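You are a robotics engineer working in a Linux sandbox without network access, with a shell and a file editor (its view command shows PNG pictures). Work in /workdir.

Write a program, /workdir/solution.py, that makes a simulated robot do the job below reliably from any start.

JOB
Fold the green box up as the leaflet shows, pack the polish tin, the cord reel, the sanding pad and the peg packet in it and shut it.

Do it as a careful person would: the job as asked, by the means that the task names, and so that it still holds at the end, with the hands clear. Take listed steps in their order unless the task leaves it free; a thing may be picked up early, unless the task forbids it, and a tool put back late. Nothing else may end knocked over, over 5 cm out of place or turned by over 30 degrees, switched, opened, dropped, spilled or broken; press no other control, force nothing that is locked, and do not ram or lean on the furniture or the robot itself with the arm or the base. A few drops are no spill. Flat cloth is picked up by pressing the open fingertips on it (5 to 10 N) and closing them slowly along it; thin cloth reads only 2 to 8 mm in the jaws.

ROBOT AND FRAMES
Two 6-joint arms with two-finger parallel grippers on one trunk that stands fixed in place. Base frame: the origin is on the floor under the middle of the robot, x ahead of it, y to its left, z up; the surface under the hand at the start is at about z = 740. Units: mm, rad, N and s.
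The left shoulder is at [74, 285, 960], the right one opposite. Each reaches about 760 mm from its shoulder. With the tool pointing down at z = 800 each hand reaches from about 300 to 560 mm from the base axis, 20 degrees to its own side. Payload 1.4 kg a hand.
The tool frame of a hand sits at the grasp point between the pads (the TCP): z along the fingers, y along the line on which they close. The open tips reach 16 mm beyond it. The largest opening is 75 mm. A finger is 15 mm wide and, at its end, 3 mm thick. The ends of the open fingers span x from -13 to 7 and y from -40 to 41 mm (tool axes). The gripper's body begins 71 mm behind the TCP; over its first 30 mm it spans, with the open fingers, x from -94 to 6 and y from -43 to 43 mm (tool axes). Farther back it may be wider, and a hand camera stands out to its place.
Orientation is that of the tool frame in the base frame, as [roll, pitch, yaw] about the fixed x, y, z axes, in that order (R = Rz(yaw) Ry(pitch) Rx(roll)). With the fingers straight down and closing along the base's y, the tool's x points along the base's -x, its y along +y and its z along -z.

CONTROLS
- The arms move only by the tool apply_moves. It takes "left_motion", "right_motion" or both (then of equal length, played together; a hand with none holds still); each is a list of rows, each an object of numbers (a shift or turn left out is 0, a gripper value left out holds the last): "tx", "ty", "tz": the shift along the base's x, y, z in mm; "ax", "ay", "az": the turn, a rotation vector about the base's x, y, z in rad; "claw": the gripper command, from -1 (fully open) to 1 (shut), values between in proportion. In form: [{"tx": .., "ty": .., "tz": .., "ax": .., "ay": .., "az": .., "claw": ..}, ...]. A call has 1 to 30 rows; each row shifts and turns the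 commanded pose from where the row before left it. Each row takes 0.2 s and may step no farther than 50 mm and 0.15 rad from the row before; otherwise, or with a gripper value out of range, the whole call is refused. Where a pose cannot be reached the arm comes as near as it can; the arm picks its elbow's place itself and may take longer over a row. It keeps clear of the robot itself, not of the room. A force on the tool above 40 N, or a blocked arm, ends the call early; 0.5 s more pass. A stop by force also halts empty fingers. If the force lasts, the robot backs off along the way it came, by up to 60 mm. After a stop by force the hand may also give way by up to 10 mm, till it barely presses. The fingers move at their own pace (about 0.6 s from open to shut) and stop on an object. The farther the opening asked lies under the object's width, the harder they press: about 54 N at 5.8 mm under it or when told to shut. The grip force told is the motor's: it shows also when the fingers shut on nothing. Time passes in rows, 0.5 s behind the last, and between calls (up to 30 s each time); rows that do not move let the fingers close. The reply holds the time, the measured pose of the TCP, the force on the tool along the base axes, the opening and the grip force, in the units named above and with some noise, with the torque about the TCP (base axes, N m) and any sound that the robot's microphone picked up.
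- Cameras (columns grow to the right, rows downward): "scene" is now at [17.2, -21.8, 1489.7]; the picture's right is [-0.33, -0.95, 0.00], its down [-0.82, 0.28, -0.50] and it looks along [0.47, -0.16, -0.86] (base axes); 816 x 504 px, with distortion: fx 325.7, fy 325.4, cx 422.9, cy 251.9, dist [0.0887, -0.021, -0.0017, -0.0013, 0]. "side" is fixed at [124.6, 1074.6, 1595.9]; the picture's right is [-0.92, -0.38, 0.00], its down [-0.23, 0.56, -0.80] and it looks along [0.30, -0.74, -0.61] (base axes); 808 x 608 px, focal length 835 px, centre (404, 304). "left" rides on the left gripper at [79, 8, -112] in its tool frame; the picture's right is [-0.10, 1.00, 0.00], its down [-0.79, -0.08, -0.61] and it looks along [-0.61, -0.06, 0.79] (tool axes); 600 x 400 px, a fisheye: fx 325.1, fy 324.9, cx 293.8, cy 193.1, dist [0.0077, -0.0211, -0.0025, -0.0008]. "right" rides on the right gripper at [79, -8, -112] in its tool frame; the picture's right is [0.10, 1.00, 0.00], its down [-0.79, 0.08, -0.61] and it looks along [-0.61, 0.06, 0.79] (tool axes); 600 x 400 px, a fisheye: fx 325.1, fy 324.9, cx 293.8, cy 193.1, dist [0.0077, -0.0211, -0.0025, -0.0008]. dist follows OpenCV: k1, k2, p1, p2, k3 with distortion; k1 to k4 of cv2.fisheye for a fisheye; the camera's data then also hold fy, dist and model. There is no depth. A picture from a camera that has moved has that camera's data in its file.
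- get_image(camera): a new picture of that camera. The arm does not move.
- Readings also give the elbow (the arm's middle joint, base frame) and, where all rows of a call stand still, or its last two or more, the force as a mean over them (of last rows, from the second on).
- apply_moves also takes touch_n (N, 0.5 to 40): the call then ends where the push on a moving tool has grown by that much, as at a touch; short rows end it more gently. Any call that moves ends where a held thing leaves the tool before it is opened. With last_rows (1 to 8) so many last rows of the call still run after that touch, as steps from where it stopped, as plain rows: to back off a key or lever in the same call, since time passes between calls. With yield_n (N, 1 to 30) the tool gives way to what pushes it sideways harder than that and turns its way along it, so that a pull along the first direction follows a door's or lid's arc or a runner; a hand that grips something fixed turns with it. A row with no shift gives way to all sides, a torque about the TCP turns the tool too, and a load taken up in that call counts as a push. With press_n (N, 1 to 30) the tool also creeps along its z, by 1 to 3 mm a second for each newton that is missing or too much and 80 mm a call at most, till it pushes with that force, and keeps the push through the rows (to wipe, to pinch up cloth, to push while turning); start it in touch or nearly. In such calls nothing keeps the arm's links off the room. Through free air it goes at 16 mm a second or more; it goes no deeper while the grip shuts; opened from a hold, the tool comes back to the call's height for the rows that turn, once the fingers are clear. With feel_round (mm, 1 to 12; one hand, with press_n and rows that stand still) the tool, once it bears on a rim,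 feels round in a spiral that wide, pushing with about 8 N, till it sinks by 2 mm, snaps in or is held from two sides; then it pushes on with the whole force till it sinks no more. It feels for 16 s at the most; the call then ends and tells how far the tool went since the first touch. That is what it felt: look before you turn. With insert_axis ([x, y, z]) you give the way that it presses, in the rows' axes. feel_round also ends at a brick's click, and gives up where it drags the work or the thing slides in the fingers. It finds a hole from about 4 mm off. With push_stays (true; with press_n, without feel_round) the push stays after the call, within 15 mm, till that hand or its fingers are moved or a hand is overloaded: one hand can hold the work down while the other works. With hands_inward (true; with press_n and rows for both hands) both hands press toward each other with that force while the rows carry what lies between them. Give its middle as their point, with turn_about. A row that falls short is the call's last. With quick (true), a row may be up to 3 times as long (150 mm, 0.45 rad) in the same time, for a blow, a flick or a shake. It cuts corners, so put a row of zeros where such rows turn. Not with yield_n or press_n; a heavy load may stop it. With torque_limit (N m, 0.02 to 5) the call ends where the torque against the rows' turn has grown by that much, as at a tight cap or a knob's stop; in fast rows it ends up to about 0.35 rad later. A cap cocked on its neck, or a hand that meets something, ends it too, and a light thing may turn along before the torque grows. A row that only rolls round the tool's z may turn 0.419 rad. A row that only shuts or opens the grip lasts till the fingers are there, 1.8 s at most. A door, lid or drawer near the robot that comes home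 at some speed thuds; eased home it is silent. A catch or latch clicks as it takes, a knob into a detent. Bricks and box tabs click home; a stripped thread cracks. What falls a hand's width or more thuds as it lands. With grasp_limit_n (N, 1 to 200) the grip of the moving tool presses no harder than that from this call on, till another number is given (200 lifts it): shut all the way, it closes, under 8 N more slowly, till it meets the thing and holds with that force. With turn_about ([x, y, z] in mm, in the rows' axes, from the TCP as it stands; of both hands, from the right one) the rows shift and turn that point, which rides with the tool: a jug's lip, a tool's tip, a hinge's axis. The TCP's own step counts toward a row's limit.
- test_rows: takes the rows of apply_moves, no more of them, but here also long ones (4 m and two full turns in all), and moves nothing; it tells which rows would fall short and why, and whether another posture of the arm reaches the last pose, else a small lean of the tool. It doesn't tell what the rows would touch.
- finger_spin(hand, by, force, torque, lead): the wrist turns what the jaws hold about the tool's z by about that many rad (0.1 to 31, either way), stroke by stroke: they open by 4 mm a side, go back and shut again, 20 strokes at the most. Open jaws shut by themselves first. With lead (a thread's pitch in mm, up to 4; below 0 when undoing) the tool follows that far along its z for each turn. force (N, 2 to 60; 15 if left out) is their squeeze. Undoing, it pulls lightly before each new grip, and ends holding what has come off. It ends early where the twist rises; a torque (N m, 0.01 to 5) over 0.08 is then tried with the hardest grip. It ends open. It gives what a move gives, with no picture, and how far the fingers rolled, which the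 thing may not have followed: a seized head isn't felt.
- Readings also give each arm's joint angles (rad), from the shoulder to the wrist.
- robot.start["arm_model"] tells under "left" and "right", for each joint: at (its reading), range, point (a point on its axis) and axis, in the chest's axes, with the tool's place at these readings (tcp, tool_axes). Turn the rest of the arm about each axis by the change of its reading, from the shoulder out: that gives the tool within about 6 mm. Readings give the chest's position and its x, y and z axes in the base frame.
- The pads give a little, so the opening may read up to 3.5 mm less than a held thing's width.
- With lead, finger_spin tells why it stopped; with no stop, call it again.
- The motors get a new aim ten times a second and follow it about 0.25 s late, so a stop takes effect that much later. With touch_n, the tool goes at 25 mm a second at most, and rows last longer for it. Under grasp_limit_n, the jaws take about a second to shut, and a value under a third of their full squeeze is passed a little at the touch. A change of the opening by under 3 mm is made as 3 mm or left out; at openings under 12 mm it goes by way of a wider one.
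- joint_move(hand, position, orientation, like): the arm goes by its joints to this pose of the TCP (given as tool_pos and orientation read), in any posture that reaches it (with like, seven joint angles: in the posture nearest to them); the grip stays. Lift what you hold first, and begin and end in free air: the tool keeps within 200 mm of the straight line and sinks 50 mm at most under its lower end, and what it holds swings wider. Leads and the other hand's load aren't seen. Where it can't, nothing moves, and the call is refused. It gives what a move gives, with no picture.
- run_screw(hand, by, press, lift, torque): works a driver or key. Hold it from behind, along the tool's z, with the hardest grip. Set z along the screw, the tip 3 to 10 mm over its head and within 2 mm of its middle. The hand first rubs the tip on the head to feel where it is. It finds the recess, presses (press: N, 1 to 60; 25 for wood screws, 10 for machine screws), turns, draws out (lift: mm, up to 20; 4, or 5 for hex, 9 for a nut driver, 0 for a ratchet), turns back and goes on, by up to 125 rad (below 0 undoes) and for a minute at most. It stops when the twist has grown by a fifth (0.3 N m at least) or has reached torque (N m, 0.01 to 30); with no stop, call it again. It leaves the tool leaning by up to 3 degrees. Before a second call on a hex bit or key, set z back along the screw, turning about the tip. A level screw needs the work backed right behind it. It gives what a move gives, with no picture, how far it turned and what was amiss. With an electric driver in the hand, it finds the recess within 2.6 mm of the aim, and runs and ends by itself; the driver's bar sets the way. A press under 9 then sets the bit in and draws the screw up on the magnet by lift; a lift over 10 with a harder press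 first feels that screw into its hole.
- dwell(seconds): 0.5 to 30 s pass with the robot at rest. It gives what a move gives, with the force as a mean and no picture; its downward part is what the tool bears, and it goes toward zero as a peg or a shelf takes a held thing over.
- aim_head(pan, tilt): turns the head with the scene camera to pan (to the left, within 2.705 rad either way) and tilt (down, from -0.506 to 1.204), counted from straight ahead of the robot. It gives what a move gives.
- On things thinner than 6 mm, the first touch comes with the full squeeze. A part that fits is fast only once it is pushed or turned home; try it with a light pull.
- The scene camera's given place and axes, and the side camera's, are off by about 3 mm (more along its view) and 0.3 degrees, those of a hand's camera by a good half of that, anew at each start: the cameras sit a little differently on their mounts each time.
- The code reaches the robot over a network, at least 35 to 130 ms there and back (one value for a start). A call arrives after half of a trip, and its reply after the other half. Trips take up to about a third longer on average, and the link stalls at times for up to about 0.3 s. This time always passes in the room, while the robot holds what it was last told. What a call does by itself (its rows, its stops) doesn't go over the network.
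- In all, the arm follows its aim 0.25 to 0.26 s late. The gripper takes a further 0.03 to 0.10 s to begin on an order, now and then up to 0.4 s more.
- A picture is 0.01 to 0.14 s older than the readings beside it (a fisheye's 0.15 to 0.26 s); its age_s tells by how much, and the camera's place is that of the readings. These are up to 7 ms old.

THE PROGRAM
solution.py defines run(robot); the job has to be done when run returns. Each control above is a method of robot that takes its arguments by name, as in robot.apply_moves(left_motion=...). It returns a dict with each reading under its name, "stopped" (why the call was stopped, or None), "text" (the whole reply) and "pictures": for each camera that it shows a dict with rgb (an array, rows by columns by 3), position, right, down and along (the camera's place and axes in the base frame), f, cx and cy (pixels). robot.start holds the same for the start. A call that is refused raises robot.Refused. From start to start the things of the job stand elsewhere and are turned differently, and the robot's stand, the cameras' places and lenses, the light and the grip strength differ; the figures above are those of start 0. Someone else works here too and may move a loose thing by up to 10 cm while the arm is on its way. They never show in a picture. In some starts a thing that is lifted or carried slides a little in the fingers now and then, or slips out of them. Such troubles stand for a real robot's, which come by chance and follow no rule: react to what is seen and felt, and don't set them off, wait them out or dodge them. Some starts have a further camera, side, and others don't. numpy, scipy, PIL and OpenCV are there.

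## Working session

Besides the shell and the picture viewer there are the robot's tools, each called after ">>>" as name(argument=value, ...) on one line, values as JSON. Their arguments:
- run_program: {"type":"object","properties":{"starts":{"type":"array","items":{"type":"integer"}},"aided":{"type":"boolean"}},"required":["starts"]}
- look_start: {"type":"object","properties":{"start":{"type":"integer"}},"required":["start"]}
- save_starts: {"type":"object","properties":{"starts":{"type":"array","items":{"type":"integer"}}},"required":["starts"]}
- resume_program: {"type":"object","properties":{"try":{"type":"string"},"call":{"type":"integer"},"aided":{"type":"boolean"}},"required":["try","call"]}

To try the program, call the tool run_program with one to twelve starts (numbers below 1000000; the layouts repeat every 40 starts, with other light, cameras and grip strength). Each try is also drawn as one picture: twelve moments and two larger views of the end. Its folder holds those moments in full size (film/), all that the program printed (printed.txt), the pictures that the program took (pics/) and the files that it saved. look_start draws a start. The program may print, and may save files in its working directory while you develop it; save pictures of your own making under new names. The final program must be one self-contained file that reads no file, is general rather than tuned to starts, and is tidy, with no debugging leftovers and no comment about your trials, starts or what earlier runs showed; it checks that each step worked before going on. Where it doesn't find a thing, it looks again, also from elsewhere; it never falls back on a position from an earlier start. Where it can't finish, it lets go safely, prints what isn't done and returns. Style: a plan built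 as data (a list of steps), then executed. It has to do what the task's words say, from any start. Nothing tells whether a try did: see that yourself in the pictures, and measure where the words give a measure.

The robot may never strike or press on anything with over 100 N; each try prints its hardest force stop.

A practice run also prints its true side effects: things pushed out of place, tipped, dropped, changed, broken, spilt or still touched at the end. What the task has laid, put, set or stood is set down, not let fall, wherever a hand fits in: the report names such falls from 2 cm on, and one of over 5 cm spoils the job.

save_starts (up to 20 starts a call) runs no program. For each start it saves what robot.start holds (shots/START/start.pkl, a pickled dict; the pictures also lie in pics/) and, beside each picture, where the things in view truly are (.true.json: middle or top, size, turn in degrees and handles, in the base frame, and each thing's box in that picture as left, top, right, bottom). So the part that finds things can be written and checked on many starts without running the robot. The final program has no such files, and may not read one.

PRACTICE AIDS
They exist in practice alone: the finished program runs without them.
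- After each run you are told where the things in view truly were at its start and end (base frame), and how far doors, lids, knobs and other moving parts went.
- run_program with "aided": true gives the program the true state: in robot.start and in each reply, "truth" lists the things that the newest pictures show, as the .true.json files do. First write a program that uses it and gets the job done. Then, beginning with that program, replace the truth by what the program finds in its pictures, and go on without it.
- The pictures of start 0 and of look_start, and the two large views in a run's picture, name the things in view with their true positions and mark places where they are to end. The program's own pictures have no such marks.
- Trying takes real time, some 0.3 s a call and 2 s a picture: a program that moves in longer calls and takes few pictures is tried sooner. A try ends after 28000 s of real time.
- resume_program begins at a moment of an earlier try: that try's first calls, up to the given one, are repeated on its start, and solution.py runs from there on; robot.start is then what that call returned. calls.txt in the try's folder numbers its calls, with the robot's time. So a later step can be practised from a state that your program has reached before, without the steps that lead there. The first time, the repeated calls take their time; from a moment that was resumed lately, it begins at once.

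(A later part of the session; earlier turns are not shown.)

```bash
cd /workdir; cat src/p1.py src/p2.py
```

```text
"""Fold the green box up from its flat blank, pack four things into it and shut it.

Lengths are in mm and angles in degrees, save for joint angles (rad).  The box frame has its
origin under the middle of the box's floor, with u toward the far side and v toward the lid.
"""
import copy
import re
from contextlib import suppress
from itertools import product

import cv2
import numpy as np
from scipy.ndimage import map_coordinates, minimum_filter
from scipy.spatial.transform import Rotation

inv = np.linalg.inv
norm = np.linalg.norm
LEFT, RIGHT = HANDS = ('left', 'right')
TABLE = 740.0


class Trouble(Exception):
    """A step did not go as it should."""


# ---------------------------------------------------------------- geometry

def vec(*values):
    return np.array(values, float)


def cos(deg):
    return np.cos(np.radians(deg))


def sin(deg):
    return np.sin(np.radians(deg))


def wrap(deg, period=360):
    return (deg + period / 2) % period - period / 2


def rot(vector):
    return cv2.Rodrigues(np.asarray(vector, float))[0]


def unrot(R):
    return Rotation.from_matrix(R).as_rotvec()


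def rx(deg):
    return rot((np.radians(deg), 0, 0))


def ry(deg):
    return rot((0, np.radians(deg), 0))


def rz(deg):
    return rot((0, 0, np.radians(deg)))


def pose(R, p):
    T = np.eye(4)
    T[:3, :3], T[:3, 3] = R, p
    return T


def flat(x, y, yaw=0):
    return pose(rz(yaw), (x, y, 0))


def at(T, points):
    return np.asarray(points, float) @ T[:3, :3].T + T[:3, 3]


def nudged(T, d):
    """T shifted by d[:3] and turned on the spot by d[3:], in units of 1/200 rad."""
    return pose(rot(d[3:] / 200) @ T[:3, :3], T[:3, 3] + d[:3])


def apart(T, T0):
    return np.r_[T[:3, 3] - T0[:3, 3], 200 * unrot(T[:3, :3] @ T0[:3, :3].T)]


def ramp(x, zero, one):
    return np.clip((x - zero) / (one - zero), 0, 1)


def lean(toward=0, tilt=0, spin=0):
    """Fingers down, spun about the vertical, then tilted to point toward a compass direction."""
    return rot(np.radians(tilt) * vec(sin(toward), -cos(toward), 0)) @ rz(spin) @ np.diag([-1., 1, -1])


BENCH = pose(np.eye(3), (0, 0, TABLE))

# ---------------------------------------------------------------- the arms

SHOULDER = {LEFT: vec(60, 300, 960), RIGHT: vec(60, -300, 960)}
LINKS = ((vec(0, 0, 0), 2), (vec(20, 0, 0), 1), (vec(0, 0, 264), 1),
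         (vec(245, 0, 60), 1), (vec(74, 0, 0), 2), (vec(0, 0, 0), 0))
FLANGE = pose([[0, 0, 1], [0, 1, 0], [-1, 0, 0]], (166.3, 0, -44))
LOW = vec(-2.5, -1.536, -1.25, -1.536, -1.536, -2.059)
HIGH = vec(2.5, 2.059, 1.484, 1.536, 1.536, 2.059)
STIFFNESS = vec(72, 72, 72, 16, 16, 8)
TIP = (-3, 0, 16)


def forward(hand, q):
    """The tool's pose, and a point on each joint's axis with that axis."""
    p, R, points, axes = SHOULDER[hand], np.eye(3), [], []
    for (offset, axis), angle in zip(LINKS, q):
        p = p + R @ offset
        points.append(p)
        axes.append(R[:, axis])
        R = R @ rot(np.eye(3)[axis] * angle)
    return pose(R, p) @ FLANGE, np.array(points), np.array(axes)


def backward(hand, T):
    """Joint angles for a tool pose; beyond the arm's reach the elbow lies outside its range."""
    F = T @ inv(FLANGE)
    w = F[:3, 3] - SHOULDER[hand]
    swing = np.arctan2(w[1], w[0])
    M = rot((0, 0, -swing)) @ F[:3, :3]
    pitch = np.arctan2(-M[2, 0], M[0, 0])
    pitch += 2 * np.pi * (pitch < -np.pi / 2)
    r, z = np.hypot(w[0], w[1]) - 20 - 74 * np.cos(pitch), w[2] + 74 * np.sin(pitch)
    upper, fore = 264., np.hypot(245, 60)
    bend = np.arccos(np.clip((r * r + z * z - upper ** 2 - fore ** 2) / (2 * upper * fore), -1, 1))
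    lift = np.arctan2(r, z) - np.arctan2(fore * np.sin(bend), upper + fore * np.cos(bend))
    elbow = bend - np.pi / 2 + np.arctan2(60, 245)
    return vec(swing, lift, elbow, pitch - lift - elbow,
               np.arcsin(np.clip(M[1, 0], -1, 1)), np.arctan2(-M[1, 2], M[1, 1]))


def room(q):
    """Degrees left to the nearest joint limit."""
    return np.degrees(np.minimum(q - LOW, HIGH - q)).min()


class Arm:
    """An arm with its errors: joint offsets, the pose of its foot and the seat of its camera."""
    SPREAD = np.repeat([4., 12, 7, 3, 2], 3)

    def __init__(self, hand, mount):
        self.hand, self.mount, self.error = hand, mount, np.zeros(15)

    @property
    def offsets(self):
        return self.error[:6] / 200

    @property
    def foot(self):
        R, middle = rot(self.error[9:12] / 200), vec(400, 0, 800)
        return pose(R, middle - R @ middle + self.error[6:9])

    def tool(self, q):
        return self.foot @ forward(self.hand, q + self.offsets)[0] @ pose(np.eye(3), self.error[12:])

    def joints(self, T):
        return backward(self.hand, inv(self.foot) @ T @ pose(np.eye(3), -self.error[12:])) - self.offsets

    def camera(self, q):
        return self.tool(q) @ self.mount

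    def balls(self, q, opening):
        """Rows of x, y, z, radius that cover the arm; the last three are its camera."""
        T, p = self.tool(q), at(self.foot, forward(self.hand, q + self.offsets)[1])
        links = [(*(a + t * (b - a)), 58) for a, b in ((p[1], p[2]), (p[2], p[3])) for t in np.linspace(0, 1, 7)]
        hand = [(-3 - reach * t, side * (opening / 2 + 2 + 13 * t), 12 - 77 * t, 10 + 14 * t)
                for side in (-1, 1) for reach in (8, 40, 72) for t in np.linspace(0, 1, 7)]
        hand += [(x, y, -90, 30) for x in (-15, -45, -75) for y in (-38, 0, 38)]
        hand += [(-44, 0, -130, 42), (-44, 0, -166, 48), (20, 0, -112, 18), (48, 0, -112, 18), (79, 0, -115, 28)]
        hand = np.array(hand)
        return np.r_[links, np.c_[at(T, hand[:, :3]), hand[:, 3]]]


# ---------------------------------------------------------------- the box

HALF = 1.4
NEAR, FAR = -1, 1
SIDE = {NEAR: 'near side', FAR: 'far side'}
WING = {NEAR: 'near wing', FAR: 'far wing'}
FRONT_EAR = {NEAR: 'near front ear', FAR: 'far front ear'}
BACK_EAR = {NEAR: 'near back ear', FAR: 'far back ear'}


class Panel:
    """A convex panel of the flat blank; its outline begins with the two ends of its hinge."""

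    def __init__(self, parent, outline):
        self.parent, self.corners = parent, np.c_[outline, np.full(len(outline), HALF)]
        edges = np.roll(self.corners, -1, 0) - self.corners
        normals = np.cross(edges, (0, 0, 1)) / norm(edges, axis=1)[:, None]
        self.normals = normals * np.sign(np.sum(normals * (self.corners - self.corners.mean(0)), 1))[:, None]
        self.bounds = np.sum(self.normals * self.corners, 1)
        self.axis = np.cross((0, 0, 1), self.normals[0])
        self.length = (self.bounds[0] - self.corners @ self.normals[0]).max()
        self.rim = [(a + e * s / norm(e), n, i > 0)
                    for i, (a, e, n) in enumerate(zip(self.corners, edges, self.normals)) if norm(e) > 10
                    for s in np.linspace(3, norm(e) - 3, int(norm(e) / 5))]


def strip(parent, v0, v1, w0, w1):
    return Panel(parent, [(-w0, v0), (w0, v0), (w1, v1), (-w1, v1)])


PANELS = {
    'floor': strip(None, -86.5, 86.5, 86.5, 86.5),
    'front wall': strip('floor', -86.5, -134.6, 86.5, 86.5),
    'wall top': strip('front wall', -134.6, -141.4, 83.5, 83.5),
    'inner wall': strip('wall top', -141.4, -188.3, 83.5, 80.5),
    'back wall': strip('floor', 86.5, 134.5, 86.5, 86.5),
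    'lid': strip('back wall', 134.5, 297.5, 82, 82),
    'tuck': strip('lid', 297.5, 336.5, 77, 65),
}
for su in (NEAR, FAR):
    for name, parent, outline in (
            (SIDE[su], 'floor', [(86.5, -83.3), (86.5, 83.3), (134.5, 83.3), (134.5, -83.3)]),
            (FRONT_EAR[su], SIDE[su], [(133, -83.3), (89.5, -83.3), (89.5, -143.3), (123, -143.3), (133, -124)]),
            (BACK_EAR[su], SIDE[su], [(133, 83.3), (89.5, 83.3), (89.5, 138.3), (122.5, 138.3), (133, 119)]),
            (WING[su], 'lid', [(82, 289.5), (82, 140), (96, 145), (107, 156.5), (115, 168), (122, 183), (122, 276)])):
        PANELS[name] = Panel(parent, np.multiply(outline, (su, 1)))
NAMES = list(PANELS)
RIM = [(i, *sample) for i, (name, panel) in enumerate(PANELS.items()) for sample in panel.rim
       if not (name == 'inner wall' and sample[0][1] < -188 and 27 < abs(sample[0][0]) < 67)]
RIM_PANEL, RIM_POINT, RIM_NORMAL, RIM_CUT = map(np.array, zip(*RIM))


class Box(dict):
    """Where the box stands (x, y, yaw) and how far each panel is folded."""

    def __missing__(self, name):
        return 0.0

    def but(self, changes):
        return Box({**self, **changes})

    @property
    def frame(self):
        return BENCH @ flat(self['x'], self['y'], self['yaw'])

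    def panels(self):
        """Each panel's pose: from the flat blank to the base frame."""
        poses = {'floor': self.frame}
        for name, panel in list(PANELS.items())[1:]:
            R, pivot = rot(np.radians(self[name]) * panel.axis), panel.corners[0]
            poses[name] = poses[panel.parent] @ pose(R, pivot - R @ pivot)
        return poses

    def outlines(self):
        return [at(T, PANELS[name].corners) for name, T in self.panels().items()]

    def place(self, index, points):
        T = np.array(list(self.panels().values()))[index]
        return np.einsum('nij,nj->ni', T[:, :3, :3], points) + T[:, :3, 3]

    def hit(self, eye, points):
        """For the rays from the eye through the points: how far behind the point each meets card."""
        rays = points - eye
        nearest = np.full(len(points), np.inf)
        for name, T in self.panels().items():
            panel, start, way = PANELS[name], at(inv(T), eye), rays @ T[:3, :3]
            t = (HALF + HALF * np.sign(start[2] - HALF) - start[2]) / (way[:, 2] + 1e-9)
            inside = ((start + t[:, None] * way) @ panel.normals.T <= panel.bounds + 0.3).all(1)
            nearest = np.where(inside & (t > 0), np.minimum(nearest, t), nearest)
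        return (nearest - 1) * norm(rays, axis=1)


# Length, width and height; the tin and the reel are round.
THINGS = {'peg packet': (70, 36, 21), 'sanding pad': (66, 42, 20), 'polish tin': (51, 51, 20), 'cord reel': (48, 48, 22)}


def is_round(name):
    return THINGS[name][0] == THINGS[name][1]


def footprint(name, x, y, yaw, grow=0):
    length, width = np.add(THINGS[name][:2], 2 * grow) / 2
    angles = np.arange(0, 360, 15)
    shape = (np.c_[cos(angles), sin(angles)] if is_round(name) else vec((1, 1), (-1, 1), (-1, -1), (1, -1)))
    return at(flat(x, y, yaw), np.c_[shape * (length, width), np.zeros(len(shape))])


# ---------------------------------------------------------------- pictures

def camera_pose(picture):
    u, _, v = np.linalg.svd(np.array([picture['right'], picture['down'], picture['along']]).T)
    return pose(u @ v, picture['position'])


class View:
    """A picture, the pose of its camera and the balls that cover the robot in it."""

    def __init__(self, picture, T, balls):
        self.picture, self.T, self.balls = picture, T, list(zip(at(inv(T), balls[:, :3]), balls[:, 3]))
        self.rgb = cv2.GaussianBlur(picture['rgb'].astype(np.float32), (0, 0), 0.6)
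        self.excess = self.rgb[..., 1] - self.rgb[..., 0]
        self.hue = self.excess / (self.rgb[..., 1] + self.rgb[..., 0] + 20)
        self.green = ramp(self.hue, 0, 0.15)

    @property
    def eye(self):
        return self.T[:3, 3]

    def pixels(self, points, T=None):
        p, (x, y, z) = self.picture, np.moveaxis(at(inv(self.T if T is None else T), points), -1, 0)
        d = p.get('dist', [0] * 5)
        if p.get('model') == 'fisheye':
            r = np.hypot(x, y) + 1e-9
            t = np.arctan2(r, z)
            k = t * np.polyval([d[3], d[2], d[1], d[0], 1], t * t) / r
            a, b, out = x * k, y * k, t > 1.05
        else:
            x, y = x / np.maximum(z, 1e-3), y / np.maximum(z, 1e-3)
            r2 = x * x + y * y
            k = np.polyval([d[4], d[1], d[0], 1], r2)
            a, b = x * k + 2 * d[2] * x * y + d[3] * (r2 + 2 * x * x), y * k + d[2] * (r2 + 2 * y * y) + 2 * d[3] * x * y
            out = r2 > 2.2
        return np.where(out[..., None], -1e4, np.stack([p['f'] * a + p['cx'], p.get('fy', p['f']) * b + p['cy']], -1))

    def shows(self, points):
        """Which points lie in the picture and are not behind the robot."""
        px, rays = self.pixels(points), at(inv(self.T), points)
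        shown = ((px > 4) & (px < np.array(self.rgb.shape[1::-1]) - 5)).all(-1)
        far = norm(rays, axis=-1)
        for offset, radius in self.balls:
            along = np.clip(rays @ offset / far, 0, far)
            shown &= offset @ offset - 2 * along * (rays @ offset) / far + along ** 2 > radius ** 2
        return shown

    @staticmethod
    def sample(image, px):
        return map_coordinates(image, np.moveaxis(px, -1, 0)[::-1], order=1, mode='nearest')


class Map:
    """A view spread out on a level plane: rows run along x, columns along y."""

    def __init__(self, view, x, y, z, cell):
        self.view, self.origin, self.z, self.cell = view, vec(x[0], y[0]), z, cell
        X, Y = np.meshgrid(np.arange(*x, cell), np.arange(*y, cell), indexing='ij')
        self.points = np.stack([X, Y, np.full(X.shape, TABLE + z)], -1)
        self.px = view.pixels(self.points).astype(np.float32)
        self.shown = view.shows(self.points)

    def spread(self, image):
        return cv2.remap(image, self.px[..., 0], self.px[..., 1], cv2.INTER_LINEAR)

    def cast(self, points):
        """Where points appear on the plane."""
        eye = self.view.eye
        return (eye + (points - eye) * ((TABLE + self.z - eye[2]) / (points[:, 2] - eye[2]))[:, None])[:, :2]

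    def paint(self, shapes, origin=None, size=None):
        origin = self.origin if origin is None else origin
        mask = np.zeros(self.shown.shape if size is None else (size, size), np.uint8)
        for shape in shapes:
            cells = np.round((shape[:, :2] - origin)[:, ::-1] / self.cell * 16).astype(np.int32)
            cv2.fillConvexPoly(mask, cv2.convexHull(cells), 1, shift=4)
        return mask

    def match(self, signs, shapes, middle, reach, border):
        """Slide the shapes over a map of +1 (like them) and -1 (unlike): the best fit, -1 to 1, and its place."""
        n = int(reach / self.cell)
        inside = self.paint(shapes, middle - n * self.cell, 2 * n + 1)
        ring = cv2.dilate(inside, disc(border / self.cell)) - inside
        template = (inside / inside.sum() - ring / ring.sum()).astype(np.float32) / 2
        score = cv2.filter2D(signs.astype(np.float32), -1, template, borderType=cv2.BORDER_CONSTANT)
        best = np.unravel_index(score.argmax(), score.shape)
        return score[best], self.points[best][:2]


def disc(radius):
    return cv2.getStructuringElement(cv2.MORPH_ELLIPSE, (2 * int(radius) + 1,) * 2)


# ---------------------------------------------------------------- seeing the box

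def visible_edges(view, box, only=None):
    """Points on the box where green meets something else: a step to the bench, or a cut edge's brown stripe."""
    keep = np.isin(RIM_PANEL, [NAMES.index(name) for name in only or NAMES])
    index, point, normal, cut = RIM_PANEL[keep], RIM_POINT[keep], RIM_NORMAL[keep], RIM_CUT[keep]
    P = box.place(index, point)
    out, up = box.place(index, point + normal) - P, box.place(index, point + (0, 0, 1)) - P
    sight = view.eye - P
    pixel = norm(sight, axis=1)[:, None] / view.picture['f']
    face = np.sign(np.sum(up * sight, 1))[:, None]
    across = np.cross(np.cross(out, up), sight)
    across *= np.sign(np.sum(across * out, 1))[:, None] / (norm(across, axis=1)[:, None] + 1e-9)
    width = np.maximum(-2 * HALF * np.sum(face * up * across, 1), 0)[:, None] * cut[:, None]
    corner = P + face * up * HALF
    inner = box.hit(view.eye, corner - 2.5 * pixel * across)
    outer = box.hit(view.eye, corner + (width + 2.5 * pixel) * across)
    clear = (box.hit(view.eye, P) > -12) & (np.minimum(inner, outer) > -25) & view.shows(P)
    clear &= view.shows(P + 6 * pixel * across)
    step = np.isfinite(inner) & np.isinf(outer)
    stripe = np.isfinite(inner) & np.isfinite(outer) & (width[:, 0] > 0.6 * pixel[:, 0]) & (outer > 12)
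    keep = clear & (step | stripe)
    point = point + np.where(step[:, None], face * vec(0, 0, HALF), 0)
    way = view.pixels(P + across) - view.pixels(P)
    return index[keep], point[keep], (way / (norm(way, axis=1)[:, None] + 1e-9))[keep], stripe[keep], (width / pixel)[keep, 0]


def edge_strength(view, px, way, stripe, width, shifts):
    """How much the picture looks like each edge, when that is shifted across itself by some pixels."""
    def hue(offset):
        spots = px[:, None] + way[:, None] * (shifts + offset)[..., None]
        along = way[:, None, ::-1] * (1, -1)
        return np.mean([view.sample(view.hue, spots + t * along) for t in (-1, 0, 1)], 0)
    half = np.where(stripe, width / 2 + 1.5, 1.5)[:, None]
    inside, middle, outside = hue(-half), hue(0 * half), hue(half)
    beside = np.minimum(inside, outside)
    dip = (beside - middle) / np.minimum(0.04 * width, 0.15).clip(0.03)[:, None] * ramp(beside, 0.05, 0.12)
    return np.where(stripe[:, None], np.minimum(dip, 1.5), ramp(inside, 0, 0.15) - ramp(outside, 0, 0.15))


def find_edges(view, box, reach):
    """The box's edges as panel, point on it, direction across it, and the pixel where each is seen."""
    index, point, way, stripe, width = visible_edges(view, box)
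    px, shifts = view.pixels(box.place(index, point)), np.arange(-reach, reach + .1, .5)
    strength = edge_strength(view, px, way, stripe, width, shifts)
    best = np.argmax(strength * (1 - 0.4 * np.abs(shifts) / reach), 1)
    found = strength[np.arange(len(best)), best] > 0.35
    px = px + way * shifts[best][:, None]
    fine = np.arange(-3, 3.1, .5)
    profile = view.sample(view.excess, px[:, None] + way[:, None] * fine[:, None])
    high, low = profile[:, :2].mean(1, keepdims=True), profile[:, -2:].mean(1, keepdims=True)
    level = np.clip((profile - low) / np.maximum(high - low, 5), -.2, 1.2)
    dip = np.maximum(np.minimum(high, low) - profile, 0) + 1e-6
    px = px + way * np.where(stripe, dip @ fine / dip.sum(1), level.sum(1) / 2 - 3.25)[:, None]
    return index[found], point[found], way[found], px[found], len(found)


def settle(residuals, x, prior, scale):
    """Robust Gauss-Newton steps on residuals in pixels, with a prior round zero; also gives the information."""
    for _ in range(3):
        r = residuals(x)
        J = np.array([(residuals(x + 0.05 * e) - r) / 0.05 for e in np.eye(len(x))]).T
        weight = 1 / (1 + (r / scale) ** 2)
        information = (J.T * weight) @ J + np.diag(prior ** -2.)
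        x = x - np.linalg.solve(information, J.T @ (weight * r) + x * prior ** -2.)
    return x, information


def fit_box(views, box, spread, reaches=(6, 3, 2)):
    """Fit the values named in spread to the edges; gives the box, each value's error and the share of edges found."""
    names, x = list(spread), np.zeros(len(spread))

    def moved(x):
        return box.but({name: box[name] + d for name, d in zip(names, x)})

    for reach in reaches:
        scales = [max(1, 300 / norm(view.eye - box.frame[:3, 3])) for view in views]
        seen = [find_edges(view, moved(x), reach * k) for view, k in zip(views, scales)]

        def residuals(x):
            return np.concatenate([np.sum((view.pixels(moved(x).place(index, point)) - px) * way, 1) / k
                                   for view, k, (index, point, way, px, _) in zip(views, scales, seen)])
        x, information = settle(residuals, x, vec(*spread.values()), reach / 4)
    share = np.sum(np.abs(residuals(x)) < 1) / max(30, sum(edges[-1] for edges in seen))
    return moved(x), dict(zip(names, np.sqrt(np.diag(inv(information))))), share


def family(name):
    return [name] + [grandchild for child in NAMES if PANELS[child].parent == name for grandchild in family(child)]


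def scan_fold(views, box, name, angles):
    """The angle, of those given, at which a panel's edges are best borne out by the pictures."""
    scores = []
    for angle in angles:
        trial, score = box.but({name: angle}), 0
        for view in views:
            index, point, way, stripe, width = visible_edges(view, trial, family(name))
            strength = edge_strength(view, view.pixels(trial.place(index, point)), way, stripe, width, vec(-1, 0, 1))
            score += np.sum(np.clip(strength.max(1), 0, 0.8) - 0.3)
        scores.append(score)
    return float(angles[np.argmax(scores)])


def search_box(view, box, yaws):
    """Look for the box, folded as it is, all over the bench."""
    top = Map(view, (40, 900), (-550, 800), HALF, 4)
    signs, best = (2 * top.spread(view.green) - 1) * top.shown, (-1, box)
    for yaw in yaws:
        trial = box.but({'yaw': yaw})
        score, (x, y) = top.match(signs, list(map(top.cast, trial.outlines())), vec(box['x'], box['y']), 380, 24)
        if score > best[0]:
            best = score, trial.but({'x': x, 'y': y})
    return best


def fit_camera(view, box, rough):
    """The camera's pose from the blank's outline, its information, and the share of edges found."""
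    if rough:
        grid = vec(*[(u, v, HALF) for u in range(-220, 221, 12) for v in range(-270, 421, 12)])
        points = at(box.frame, grid)
        points = points[view.shows(points)]
        inside, start = np.isfinite(box.hit(view.eye, points)) - .5, view.T

        def overlap(d):
            px = view.pixels(points, nudged(start, np.r_[0, 0, 0, d]))
            return (view.sample(view.green, px) - .5) @ inside
        best = np.zeros(3)
        for size in (14, 5):
            best = max((best + size * (vec(*d) - 2) for d in np.ndindex(5, 5, 5)), key=overlap)
        view.T = nudged(start, np.r_[0, 0, 0, best])
    start, x = view.T, np.zeros(6)
    for reach in (24, 12, 6, 3):
        index, point, way, px, expected = find_edges(view, box, reach)
        P = box.place(index, point)

        def residuals(x):
            return np.sum((view.pixels(P, nudged(start, x)) - px) * way, 1)
        x, information = settle(residuals, x, np.full(6, 15.), reach / 5)
        view.T = nudged(start, x)
    return view.T, information, np.sum(np.abs(residuals(x)) < 1) / max(60, expected)


# ---------------------------------------------------------------- seeing the bench and the things

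def bench_colours(view, box):
    """The colours seen in a ring round the box."""
    top = Map(view, (box['x'] - 420, box['x'] + 420), (box['y'] - 420, box['y'] + 420), 0, 8)
    covered = top.paint(map(top.cast, box.outlines()))
    ring = cv2.dilate(covered, disc(9)) > cv2.dilate(covered, disc(2))
    colours = top.spread(view.rgb)[ring & top.shown]
    return colours[(colours[:, 0] > colours[:, 2] * 1.03) & (colours[:, 0] < colours[:, 1] * 1.3)]


def tints(top, bench):
    """Lightness, redness and yellowness on a map, as logarithms of ratios to the bench's colour."""
    r, g, b = np.moveaxis(np.log((top.spread(top.view.rgb) + 6) / (bench + 6)), -1, 0).astype(np.float32)
    return g, r - g, g - b


def likeness(name, top, bench, box):
    """How much each cell of a map looks like the thing, from 0 to 1."""
    light, red, yellow = tints(top, bench)
    if name == 'cord reel':
        return ramp(red, 0.2, 0.5)
    if name == 'polish tin':
        return ramp(yellow, 0.05, 0.16) * ramp(red, 0.32, 0.22) * ramp(red, -0.2, -0.1)
    if name == 'sanding pad':
        return ramp(yellow, -0.06, -0.15) * ramp(light, 0.15, -0.05) * ramp(red, -0.3, -0.2)
    stripe = ramp(red, -0.12, -0.25) * (1 - cv2.dilate(top.paint(map(top.cast, box.outlines())), disc(3)))
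    return np.maximum(ramp(yellow, -0.02, -0.07) * ramp(light, -0.3, -0.1) * ramp(red, -0.3, -0.15), stripe)


def search_thing(name, top, signs):
    """The best place for a thing whose top lies in the map's plane: fit, x, y, yaw."""
    depth = 0 if name == 'cord reel' else THINGS[name][2]

    def best_of(yaws, middle, depth):
        results = []
        for yaw in [0] if is_round(name) else yaws:
            outline = footprint(name, *middle, yaw) + (0, 0, TABLE + top.z)
            score, place = top.match(signs, [top.cast(np.r_[outline, outline - (0, 0, depth)])], middle, 90, 8)
            results.append((score, *place, yaw))
        return max(results)

    rough = best_of(range(0, 180, 15), top.points[..., :2].mean((0, 1)), 0)
    return vec(*best_of(rough[3] + np.arange(-15, 16, 3), vec(*rough[1:3]), depth))


class Bench:
    """The bench's near edge, and how far each spot on it is from the big things that stand there."""

    def __init__(self, view, bench, box):
        top = Map(view, (60, 900), (-700, 800), 0, 4)
        self.origin, self.cell = top.origin, top.cell
        light, red, yellow = tints(top, bench)
        bare = ramp(np.hypot(red, yellow), 0.075, 0.035) * ramp(light, -0.6, -0.35)
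        open_view = top.shown & (cv2.dilate(top.paint(map(top.cast, box.outlines())), disc(3)) == 0)
        x, y = top.points[..., 0], top.points[..., 1]

        def step(line):
            beyond, near = x - line[0] - line[1] * y, open_view & (np.abs(y) < 420)
            return np.sum(bare[near & (beyond > 0) & (beyond < 40)]) - 2 * np.sum(bare[near & (beyond < 0) & (beyond > -24)])
        self.line = max(((x0, slope) for x0 in np.arange(100, box['x'] - 40, 4) for slope in np.arange(-.06, .07, .02)), key=step)
        taken = (open_view & (x > self.edge(y) + 12) & (bare < 0.4)).astype(np.uint8)
        taken = cv2.morphologyEx(cv2.morphologyEx(taken, cv2.MORPH_CLOSE, disc(1)), cv2.MORPH_OPEN, disc(2))
        fixed = cv2.morphologyEx(taken, cv2.MORPH_OPEN, disc(11))
        for _ in range(14):
            fixed = cv2.dilate(fixed, disc(1)) & taken
        outside, inside = (np.minimum(cv2.distanceTransform(mask, cv2.DIST_L2, 3), 200) for mask in (1 - fixed, fixed))
        self.free = (outside - inside) * top.cell

    def edge(self, y):
        return self.line[0] + self.line[1] * y

    def clearance(self, points):
        cells = (np.asarray(points)[..., :2] - self.origin) / self.cell
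        values = map_coordinates(self.free, np.moveaxis(cells, -1, 0).reshape(2, -1), order=1, mode='nearest')
        return values.reshape(cells.shape[:-1])
```

```bash
cd /workdir; cat src/p3.py src/p9.py src/dev.py
```

```text
# ---------------------------------------------------------------- the robot

class Key:
    """A place in some frame for a point of the hand, with the hand's turn, its opening and its push."""

    def __init__(self, frame, p, R, opening=None, push=(0, 0, 0), tip=TIP, rows=1, grip=False):
        self.p, self.R, self.push = at(frame, p), frame[:3, :3] @ R, frame[:3, :3] @ push
        self.opening, self.tip, self.rows, self.grip = opening, vec(*tip), rows, grip

    @property
    def pose(self):
        return pose(self.R, self.p - self.R @ self.tip)

    def but(self, shift=0, **changes):
        key = copy.copy(self)
        vars(key).update(changes, p=self.p + shift)
        return key

    def over(self, height, **changes):
        """The same key at a height above the bench, with no push."""
        return self.but(vec(0, 0, TABLE + height - self.p[2]), **{'push': np.zeros(3), 'rows': 1, **changes})


class Stopped(Trouble):
    """The robot has ended a move early."""


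class Rig:
    """The robot, with what is known of its errors, of the bench and of the things on it."""

    def __init__(self, robot):
        self.robot, self.reading = robot, dict(robot.start)
        self.arms = {hand: Arm(hand, inv(self.read(hand)) @ camera_pose(robot.start['pictures'][hand])) for hand in HANDS}
        self.command = {hand: self.read(hand) for hand in HANDS}
        self.jaws = {hand: self.opening(hand) for hand in HANDS}
        self.last = {hand: Key(self.read(hand), (0, 0, 0), np.eye(3), tip=(0, 0, 0)) for hand in HANDS}
        self.head_error, self.sightings, self.placements, self.colours = np.zeros(6), [], [], {}
        self.box, self.bench, self.things, self.packed, self.sounds = Box(x=400, y=100), None, {}, set(), []

    def call(self, control, **arguments):
        reply = getattr(self.robot, control)(**arguments)
        self.reading.update(reply)
        self.sounds += re.findall(r'click', reply['text'])
        return reply

    def wait(self, seconds):
        self.call('dwell', seconds=seconds)

    def read(self, hand):
        return pose(Rotation.from_euler('xyz', self.reading[hand + '_orientation']).as_matrix(), self.reading[hand + '_tool_pos'])

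    def opening(self, hand):
        return self.reading[hand + '_opening']

    def miss(self, hand, key):
        """How far the hand's point is short of the key."""
        return key.p - at(self.arms[hand].tool(backward(hand, self.read(hand))), key.tip)

    # ------------------------------------------------------------ moving

    def aim(self, hand, key):
        """The joint angles to ask for: the soft joints give the push when they are held back from them."""
        q = self.arms[hand].joints(key.pose)
        T, points, axes = forward(hand, q)
        return np.clip(q + np.cross(axes, at(T, key.tip) - points) @ key.push / 1000 / STIFFNESS, LOW, HIGH)

    def path(self, hand, start, key, count):
        """Poses from start to the key: the tool goes straight and turns as the joints would take it."""
        q0, q1, poses = backward(hand, start), self.aim(hand, key), [start]
        goal = forward(hand, q1)[0]
        for t in np.linspace(0, 1, count + 1)[1:]:
            T = pose(forward(hand, q0 + t * (q1 - q0))[0][:3, :3], start[:3, 3] + t * (goal - start)[:3, 3])
            poses.append(forward(hand, np.clip(backward(hand, T), LOW, HIGH))[0])
        return poses[-1], np.array([apart(b, a) / (1, 1, 1, 200, 200, 200) for a, b in zip(poses, poses[1:])])

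    def rows(self, keys, step):
        """The rows that take each hand to its key, all in the same time."""
        count = max(key.rows for key in keys.values())
        while True:
            paths = {hand: self.path(hand, self.command[hand], key, count) for hand, key in keys.items()}
            size = max(max(norm(s[:3]) / step, norm(s[3:]) / 0.12) for _, steps in paths.values() for s in steps)
            if size <= 1:
                break
            count = int(np.ceil(count * size))
        rows = {}
        for hand, key in keys.items():
            self.command[hand], steps = paths[hand]
            rows[hand] = [dict(zip(('tx', 'ty', 'tz', 'ax', 'ay', 'az'), s.tolist())) for s in steps]
            if key.grip or key.opening is not None:
                openings = np.zeros(count) if key.grip else np.linspace(self.jaws[hand], key.opening, count + 1)[1:]
                for row, opening in zip(rows[hand], openings):
                    row['claw'] = float(np.clip(1 - opening / 37.5, -1, 1))
                self.jaws[hand] = openings[-1]
            self.last[hand] = key
        return rows

    def go(self, hand, *keys, **options):
        self.together([{hand: key} for key in keys], **options)

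    def together(self, stages, step=20, retries=2, **options):
        """Take the hands through the stages, each a key for every hand that moves; after a stop, go on from there."""
        hands = list(stages[0])
        for hand in hands:
            if self.last[hand].grip:
                self.jaws[hand] = self.opening(hand)
        parts = [self.rows(stage, step) for stage in stages]
        stage_of = [i for i, part in enumerate(parts) for _ in part[hands[0]]]
        rows = {hand + '_motion': [row for part in parts for row in part[hand]] for hand in hands}
        for first in range(0, len(stage_of), 30):
            reply = self.call('apply_moves', **{name: r[first:first + 30] for name, r in rows.items()}, **options)
            if reply['stopped']:
                return self.go_on(stages, stage_of, first, reply['stopped'], step, retries, options)
            if 'out of reach' in reply['text']:
                self.sync(*hands)
                raise Trouble('a place is out of reach')

    def go_on(self, stages, stage_of, first, why, step, retries, options):
        self.sync(*HANDS)
        for hand in HANDS:
            if hand in stages[0]:
                self.jaws[hand] = self.opening(hand)
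            elif self.last[hand].push.any():
                self.go(hand, self.last[hand], retries=0)
        if not retries:
            raise Stopped(why)
        row = re.search(r'row (\d+)', why)
        stage = stage_of[min(first + (int(row.group(1)) - 1 if row else 0), len(stage_of) - 1)]
        self.together(stages[stage:], step, retries - 1, **options)

    def sync(self, *hands):
        """In free air: count further moves from where the hands have got to, which takes out their sag."""
        for hand in hands:
            self.command[hand] = self.read(hand)

    def hover(self, hand, key, height, **changes):
        self.go(hand, key.over(height, **changes), step=40)
        self.sync(hand)

    def lift(self, hand, height=110):
        """Ease the push off and go straight up."""
        key = self.last[hand].but(push=np.zeros(3), opening=None, grip=False, rows=3)
        if key.p[2] < TABLE + height:
            self.go(hand, key.but(vec(0, 0, 4)), key.over(height), step=25)

    def park(self, *hands):
        for hand in hands:
            self.lift(hand)
            key = Key(BENCH, (280, 1.4 * SHOULDER[hand][1], 170), lean(0, 10), 75)
            if norm(key.p - self.last[hand].p) > 1:
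                self.go(hand, key, step=45)

    def servo(self, hand, keys, bias=0, passes=2, mask=1, limit=25, gain=0.9, **options):
        """Go through the keys, shifted by a bias that grows by what the hand falls short of the last."""
        for _ in range(passes):
            self.go(hand, *[key.but(bias) for key in keys], **options)
            keys, miss = keys[-1:], self.miss(hand, keys[-1])
            miss = mask @ miss if np.ndim(mask) else miss
            bias = np.clip(bias + gain * miss, -limit, limit)
            if norm(miss) < 2:
                break
        return bias

    def fits(self, hand, key, margin=6):
        """Whether the arm reaches the key and keeps off the big things on the bench there."""
        q = self.arms[hand].joints(key.pose)
        if room(q) < margin:
            return False
        balls = self.arms[hand].balls(q, 75)
        return (self.bench.clearance(balls) > balls[:, 3] - 0.35 * (balls[:, 2] - TABLE)).all()

    def allowed(self, hand, *keys):
        """Whether the robot itself finds nothing in the way of these keys."""
        start, rows = self.command[hand], []
        for key in keys:
            start, steps = self.path(hand, start, key, 2)
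            rows += [dict(zip(('tx', 'ty', 'tz', 'ax', 'ay', 'az'), s.tolist())) for s in steps]
        return 'short by' not in self.call('test_rows', **{hand + '_motion': rows})['text']

    # ------------------------------------------------------------ looking

    def camera(self, name, given):
        """Where a camera truly is, from the place that the robot gives for it."""
        if name == 'scene':
            return nudged(given, self.head_error)
        return self.arms[name].camera(backward(name, given @ inv(self.arms[name].mount)))

    def look(self, name):
        picture = self.call('get_image', camera=name)['pictures'][name]
        balls = [arm.balls(backward(hand, self.read(hand)), self.opening(hand))[:-3 if hand == name else None]
                 for hand, arm in self.arms.items()]
        return View(picture, self.camera(name, camera_pose(picture)), np.concatenate(balls))

    def sight(self, name, view, rough=False):
        """Note where a camera was in relation to the box, for the calibration."""
        view.T = self.camera(name, camera_pose(view.picture))
        T, information, share = fit_camera(view, self.box, rough)
        if share < 0.6:
            return False
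        weights = inv(np.linalg.cholesky(0.5 * inv(information) + 0.09 * np.eye(6)))
        self.sightings.append((name, camera_pose(view.picture), len(self.placements) - 1, T, weights))
        self.colours.setdefault(name, []).extend(bench_colours(view, self.box)[::10])
        return True

    def adjust(self):
        """Fit the arms' and the head's errors, and the box's places, to all the sightings."""
        def residuals(x):
            self.arms[LEFT].error, self.arms[RIGHT].error, self.head_error = x[:15], x[15:30], x[30:36]
            moves = [box.frame @ flat(*d) @ inv(box.frame) for box, d in zip(self.placements, x[36:].reshape(-1, 3))]
            return np.concatenate([weights @ apart(self.camera(name, given), moves[i] @ T)
                                   for name, given, i, T, weights in self.sightings])
        x = np.r_[self.arms[LEFT].error, self.arms[RIGHT].error, self.head_error, np.zeros(3 * len(self.placements))]
        spread = np.r_[Arm.SPREAD, Arm.SPREAD, [4] * 3, [1.3] * 3, [8, 8, 2] * len(self.placements)]
        for scale in (20, 2):
            x, _ = settle(residuals, x, spread, scale)
        residuals(x)
        box = self.placements[-1]
        (px, py, _), yaw = at(box.frame, (*x[-3:-1], 0)), box['yaw'] + x[-1]
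        return box.but({'x': px, 'y': py, 'yaw': yaw})

    def colour(self, name):
        return np.median(self.colours[name], 0)

    def track(self, *hands, scans=()):
        """Bring the box up to date: its place and its folds; scans name folds to be sought anew, and between which angles."""
        views = [self.look(name) for name in ('scene', *hands)]
        box, share = self.follow(views, self.box)
        if share < 0.5:
            yaws = self.box['yaw'] + np.arange(-60, 61, 6)
            box, share = max((box, share), self.follow(views, search_box(views[0], self.box, yaws)[1]), key=lambda fit: fit[1])
        for name, low, high in scans:
            box = box.but({name: scan_fold(views, box, name, np.arange(low, high + 1, 2.5))})
        if scans:
            box, share = self.follow(views, box)
        if share < 0.35:
            raise Trouble('the box is not seen')
        self.box = box
        return views

    @staticmethod
    def follow(views, box):
        spread = {'x': 10, 'y': 10, 'yaw': 4, **{name: 3 for name in NAMES if box[name]}}
        box, _, share = fit_box(views, box, spread)
        return box, share

    def expect(self, folds):
        self.box = self.box.but(folds)

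    def spot(self, name, camera, view, x, y):
        """Look for a thing on the bench within x and y; gives its place, or None."""
        top = Map(view, x, y, THINGS[name][2], 2)
        signs = (2 * likeness(name, top, self.colour(camera), self.box) - 1) * top.shown
        free = (top.points[..., 0] > self.bench.edge(top.points[..., 1]) - 20) & (self.bench.clearance(top.points) > -10)
        score, *place = search_thing(name, top, np.where(free, signs, np.minimum(signs, 0)))
        return vec(*place) if score > 0.5 else None


# ---------------------------------------------------------------- the plan

PLAN = [
    ('find the blank', survey),
    ('calibrate roughly', calibrate, 5),
    ('clear the way', clear_way),
    ('slide the blank to its place', place_box, 156),
    ('calibrate', calibrate, 10),
    ('raise the near side', raise_side, NEAR),
    ('raise the far side', raise_side, FAR),
    ('set the far side upright', set_side, FAR),
    ('set the near side upright', set_side, NEAR),
    ('fold the far back ear in', fold_ear, FAR, 1),
    ('fold the near back ear in', fold_ear, NEAR, 1),
    ('fold the far front ear in', fold_ear, FAR, -1),
    ('fold the near front ear in', fold_ear, NEAR, -1),
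    ('raise the front wall', raise_front),
    ('roll the inner wall over and lock it', lock_front),
    ('raise the near wing', raise_lid_flap, WING[NEAR]),
    ('raise the far wing', raise_lid_flap, WING[FAR]),
    ('raise the tuck', raise_lid_flap, 'tuck'),
    ('set the far wing upright', set_wing, FAR),
    ('set the near wing upright', set_wing, NEAR),
    *[(f'pack the {name}', pack, name) for name in PLACES],
    ('shut the lid', shut_lid),
    ('take the hands away', lambda rig: rig.park(*HANDS)),
]
TRIES = 4


def let_go(rig):
    """Open whatever the hands hold, gently, and take them away."""
    for hand in HANDS:
        key = rig.last[hand]
        rig.last[hand] = key = key.but(-rig.miss(hand, key), push=np.zeros(3), rows=4)
        if key.grip:
            rig.go(hand, key.but(grip=False, opening=min(rig.opening(hand) + 14, 75)))
        rig.lift(hand)
    rig.park(*HANDS)


def attempt(rig, step, *arguments):
    """Carry out a step; after a trouble, free the hands, look and try again. Gives the trouble that stays, if any."""
    trouble = None
    for _ in range(TRIES):
        try:
            if trouble:
                let_go(rig)
                if rig.bench:
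                    rig.track()
            return step(rig, *arguments)
        except (Trouble, rig.robot.Refused) as error:
            trouble = error
    return trouble


def run(robot):
    rig = Rig(robot)
    for number, (title, *step) in enumerate(PLAN):
        trouble = attempt(rig, *step)
        if trouble:
            attempt(rig, let_go)
            print(f'Stopped: {trouble}. Not done:', '; '.join(title for title, *_ in PLAN[number:]))
            return
    print('The box is folded, packed and shut.')


# ================================================================ DEV ONLY
import pickle, base64, zlib, time, traceback
np.set_printoptions(precision=1, suppress=True, linewidth=220, formatter={'float': lambda x: f'{x:.1f}', 'int': str})
D = dict(n=0, truth={}, t0=time.time())
KNOWN = ('time:', 'left_', 'right_', 'chest', 'head pan', 'left joints allow', 'right joints allow', 'taken', 'stops so far')
OLD = {'near': 'left', 'far': 'right'}
def P(*a):
    with open('out.txt', 'a') as f: print(f"[{D['n']}]", *a, file=f)
def tname(n):
    if n == 'tuck': return 'lid flap'
    w = n.split(); return ' '.join([OLD.get(w[0], w[0])] + w[1:]).replace('wing', 'lid wing')
def short(n): return {'front wall': 'FW', 'back wall': 'BW', 'inner wall': 'IW', 'wall top': 'WT'}.get(n) or (''.join(w[0] for w in n.split()) if ' ' in n else n[:3])
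def true_box():
    t = D['truth']; b = t.get('green box')
    if not b: return None
    return Box(x=b['centre'][0], y=b['centre'][1], yaw=b['yaw'], **{n: t[tname(n)]['now'] for n in NAMES[1:] if 'now' in t.get(tname(n), {})})
def tstr(rig):
    t = true_box()
    if not t: return ' '.join(f"{short(n)}={rig.box[n]:.0f}" for n in ['x', 'y', 'yaw'] + NAMES if rig.box[n])
    b = rig.box
    return f"at {t['x']:.0f},{t['y']:.0f},{t['yaw']:.0f} err {b['x']-t['x']:.1f},{b['y']-t['y']:.1f},{wrap(b['yaw']-t['yaw']):.1f} " + ' '.join(
        f"{short(n)}={t[n]:.0f}" + (f"({b[n]-t[n]:+.0f})" if abs(b[n] - t[n]) > 4 else '') for n in NAMES[1:] if changed(n, t[n]) or abs(b[n] - t[n]) > 4)
def changed(n, v, k='shown'):
    s = D.setdefault(k, {})
    if abs(s.get(n, 0) - v) > 2.5: s[n] = v; return True
_call = Rig.call
def call(self, control, **k):
    D['n'] += 1; r = _call(self, control, **k)
    for t in r.get('truth') or []: D['truth'][t['name'].replace('green box ', '')] = t
    for l in r['text'].split('\n'):
        if l and not any(l.startswith(x) for x in KNOWN) and (control != 'test_rows' or DEV.get('tests')): P('  TEXT', l.replace('; the commanded pose is now the measured one', '').replace(', approached as far as the arm can', '')[:150])
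    if control == 'apply_moves':
        with open('moves.txt', 'a') as f:
            for h in HANDS:
                if h + '_motion' in k or self.last[h].push.any():
                    key, R = self.last[h], self.box.frame[:3, :3]
                    if h + '_motion' not in k and not DEV.get('holder'): continue
                    tool = R.T @ self.arms[h].tool(backward(h, self.read(h)))[:3, :3] @ key.R.T @ R
                    lag = np.degrees(backward(h, self.command[h]) - backward(h, self.read(h)))
                    print(f"[{D['n']}]", h[0].upper() if h + '_motion' in k else h[0], len(k.get(h + '_motion', ())), 'at', at(inv(self.box.frame), key.p).round().astype(int), 'miss', self.miss(h, key) @ R, 'ang', np.degrees(unrot(tool)), 'push', (key.push @ R).round().astype(int),
                          'F', (np.array(r[h + '_wrist_force']) @ R).round().astype(int), 'lag', int(np.abs(lag[3:]).max()), round(norm((self.command[h] - self.read(h))[:3, 3])), 'o', self.opening(h), 'STOP' if r['stopped'] else '', file=f)
        if D.get('step') and any(w in D['step'] for w in DEV.get('peek', ())):
            D['n'] += 1; p = _call(self, 'get_image', camera=DEV.get('cam', 'scene'))
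            for t in p.get('truth') or []: D['truth'][t['name'].replace('green box ', '')] = t
            t = true_box()
            with open('moves.txt', 'a') as f: f.seek(f.tell() - 1); f.truncate(); print(' |', f"{t['x']:.0f},{t['y']:.0f},{t['yaw']:.0f}", *[f"{short(n)}={t[n]:.0f}" for n in NAMES[1:] if changed(n, t[n], 'peeked')], file=f)
    return r
Rig.call = call
_together = Rig.together
def together(self, stages, *a, **k):
    if DEV.get('split') and any(w in D['step'] for w in DEV.get('peek', ())):
        for stage in stages: _together(self, [stage], *a, **k)
    else: _together(self, stages, *a, **k)
Rig.together = together
_look = Rig.look
def look(self, name):
    v = _look(self, name)
    if DEV.get('save'):
        pic = dict(v.picture); pic['rgb'] = None
        pickle.dump(dict(picture=pic, T=v.T, balls=np.array([(*at(v.T, c), r) for c, r in v.balls]), box=dict(self.box), true=dict(true_box() or {}), truth={k: D['truth'].get(k) for k in THINGS},
                         colour=self.colour(name) if name in self.colours else None, step=D.get('step')), open(f"v{D['n']:04d}_{name}.pkl", 'wb'))
    return v
Rig.look = look
_track = Rig.track
def track(self, *a, **k):
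    try: r = _track(self, *a, **k)
    except Trouble:
        P('  LOST', tstr(self))
        if not DEV.get('cheat'): raise
        r = None; self.box = true_box()
    P('  track', ''.join(x[0] for x in a), tstr(self), f"sh={D.get('share', 0):.2f}"); t = true_box()
    if DEV.get('cheat') and t:
        if np.hypot(t['x'] - self.box['x'], t['y'] - self.box['y']) > 9: self.box = self.box.but({n: t[n] for n in ('x', 'y', 'yaw')}); P('  CHEAT place')
        self.box = self.box.but({n: t[n] if abs(t[n]) > 3 else 0 for n in NAMES[1:] if abs(t[n] - self.box[n]) > 5})
    return r
_follow = Rig.follow
def follow(*a, **k):
    r = _follow(*a, **k); D['share'] = r[1]; return r
Rig.follow = staticmethod(follow)
Rig.track = track
_spot = Rig.spot
def spot(self, name, camera, *a):
    r = _spot(self, name, camera, *a); t = D['truth'].get(name)
    if r is None: P('  spot', name, camera, 'NONE')
    elif t:
        e = r - (*t['centre'][:2], t['yaw']); e[2] = 0 if is_round(name) else wrap(e[2], 180)
        if camera != 'scene' or np.abs(e).max() > 6: P('  spot', name, camera, r, 'err', e)
    return r
Rig.spot = spot
def traced(f):
    def g(rig, *a, **k):
        P(' ', f.__name__, *[round(x) if isinstance(x, float) else x for x in a if isinstance(x, (str, int, float))])
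        try: return f(rig, *a, **k)
        except Trouble as e: raise
    return g
def state(rig): return {k: v for k, v in vars(rig).items() if k not in ('robot', 'reading')}
class U(pickle.Unpickler):
    def find_class(self, m, n): return globals()[n] if n in ('Arm', 'Box', 'Key', 'Bench') else super().find_class(m, n)
def plain(o):
    if isinstance(o, Box): return ('@Box', dict(o))
    if isinstance(o, (Arm, Key, Bench)): return ('@' + type(o).__name__, plain(vars(o)))
    if isinstance(o, dict): return {k: plain(v) for k, v in o.items()}
    if isinstance(o, list): return [plain(v) for v in o]
    return o
def unplain(o):
    if isinstance(o, tuple) and len(o) == 2 and isinstance(o[0], str) and o[0].startswith('@'):
        if o[0] == '@Box': return Box(o[1])
        x = object.__new__(globals()[o[0][1:]]); vars(x).update(unplain(o[1])); return x
    if isinstance(o, dict): return {k: unplain(v) for k, v in o.items()}
    if isinstance(o, list): return [unplain(v) for v in o]
    return o
def run(robot):
    if 'STATES' in globals():
        st = min((pickle.loads(zlib.decompress(base64.b64decode(x))) for x in STATES), key=lambda st: abs(st['reading']['time'] - robot.start['time'])); D.update(st['D']); D['t0'] = time.time()
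        rig = object.__new__(Rig); vars(rig).update(unplain(st['rig'])); rig.robot = robot; rig.reading = {**st['reading'], **robot.start}; first = st['number']
    else:
        rig = Rig(robot); first = 0
    globals()['TRIES'] = DEV.get('tries', 1)
    for n in DEV.get('trace', ()): globals()[n] = traced(globals()[n])
    for number, (title, step, *a) in enumerate(PLAN):
        if number < first: continue
        open(f's{number:02d}_{D["n"]}.txt', 'wb').write(base64.b64encode(zlib.compress(pickle.dumps(dict(D=D, rig=plain(state(rig)), number=number,
             reading={k: v for k, v in rig.reading.items() if k not in ('pictures', 'truth')})))))
        if number > DEV.get('last', 99) or number >= first + DEV.get('only', 99): break
        P(f"=== {number} {title} t={rig.reading['time']:.0f} real={time.time()-D['t0']:.0f}"); D['step'] = title
        def logged(rig, *a):
            try: return step(rig, *a)
            except (Trouble, robot.Refused) as e: P('  TROUBLE', str(e)[:70]); raise
        try: trouble = attempt(rig, logged, *a)
        except Exception: P('CRASH', traceback.format_exc()[-900:]); return
        if step is calibrate:
            P('  cal', len(rig.sightings), *[rig.arms[h].error for h in HANDS], rig.head_error)
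        if step is survey: P('  edge', rig.bench.line, tstr(rig))
        if trouble: P('FAILED', title, trouble); return
    P('END', f"t={rig.reading['time']:.0f} real={time.time()-D['t0']:.0f}")
```

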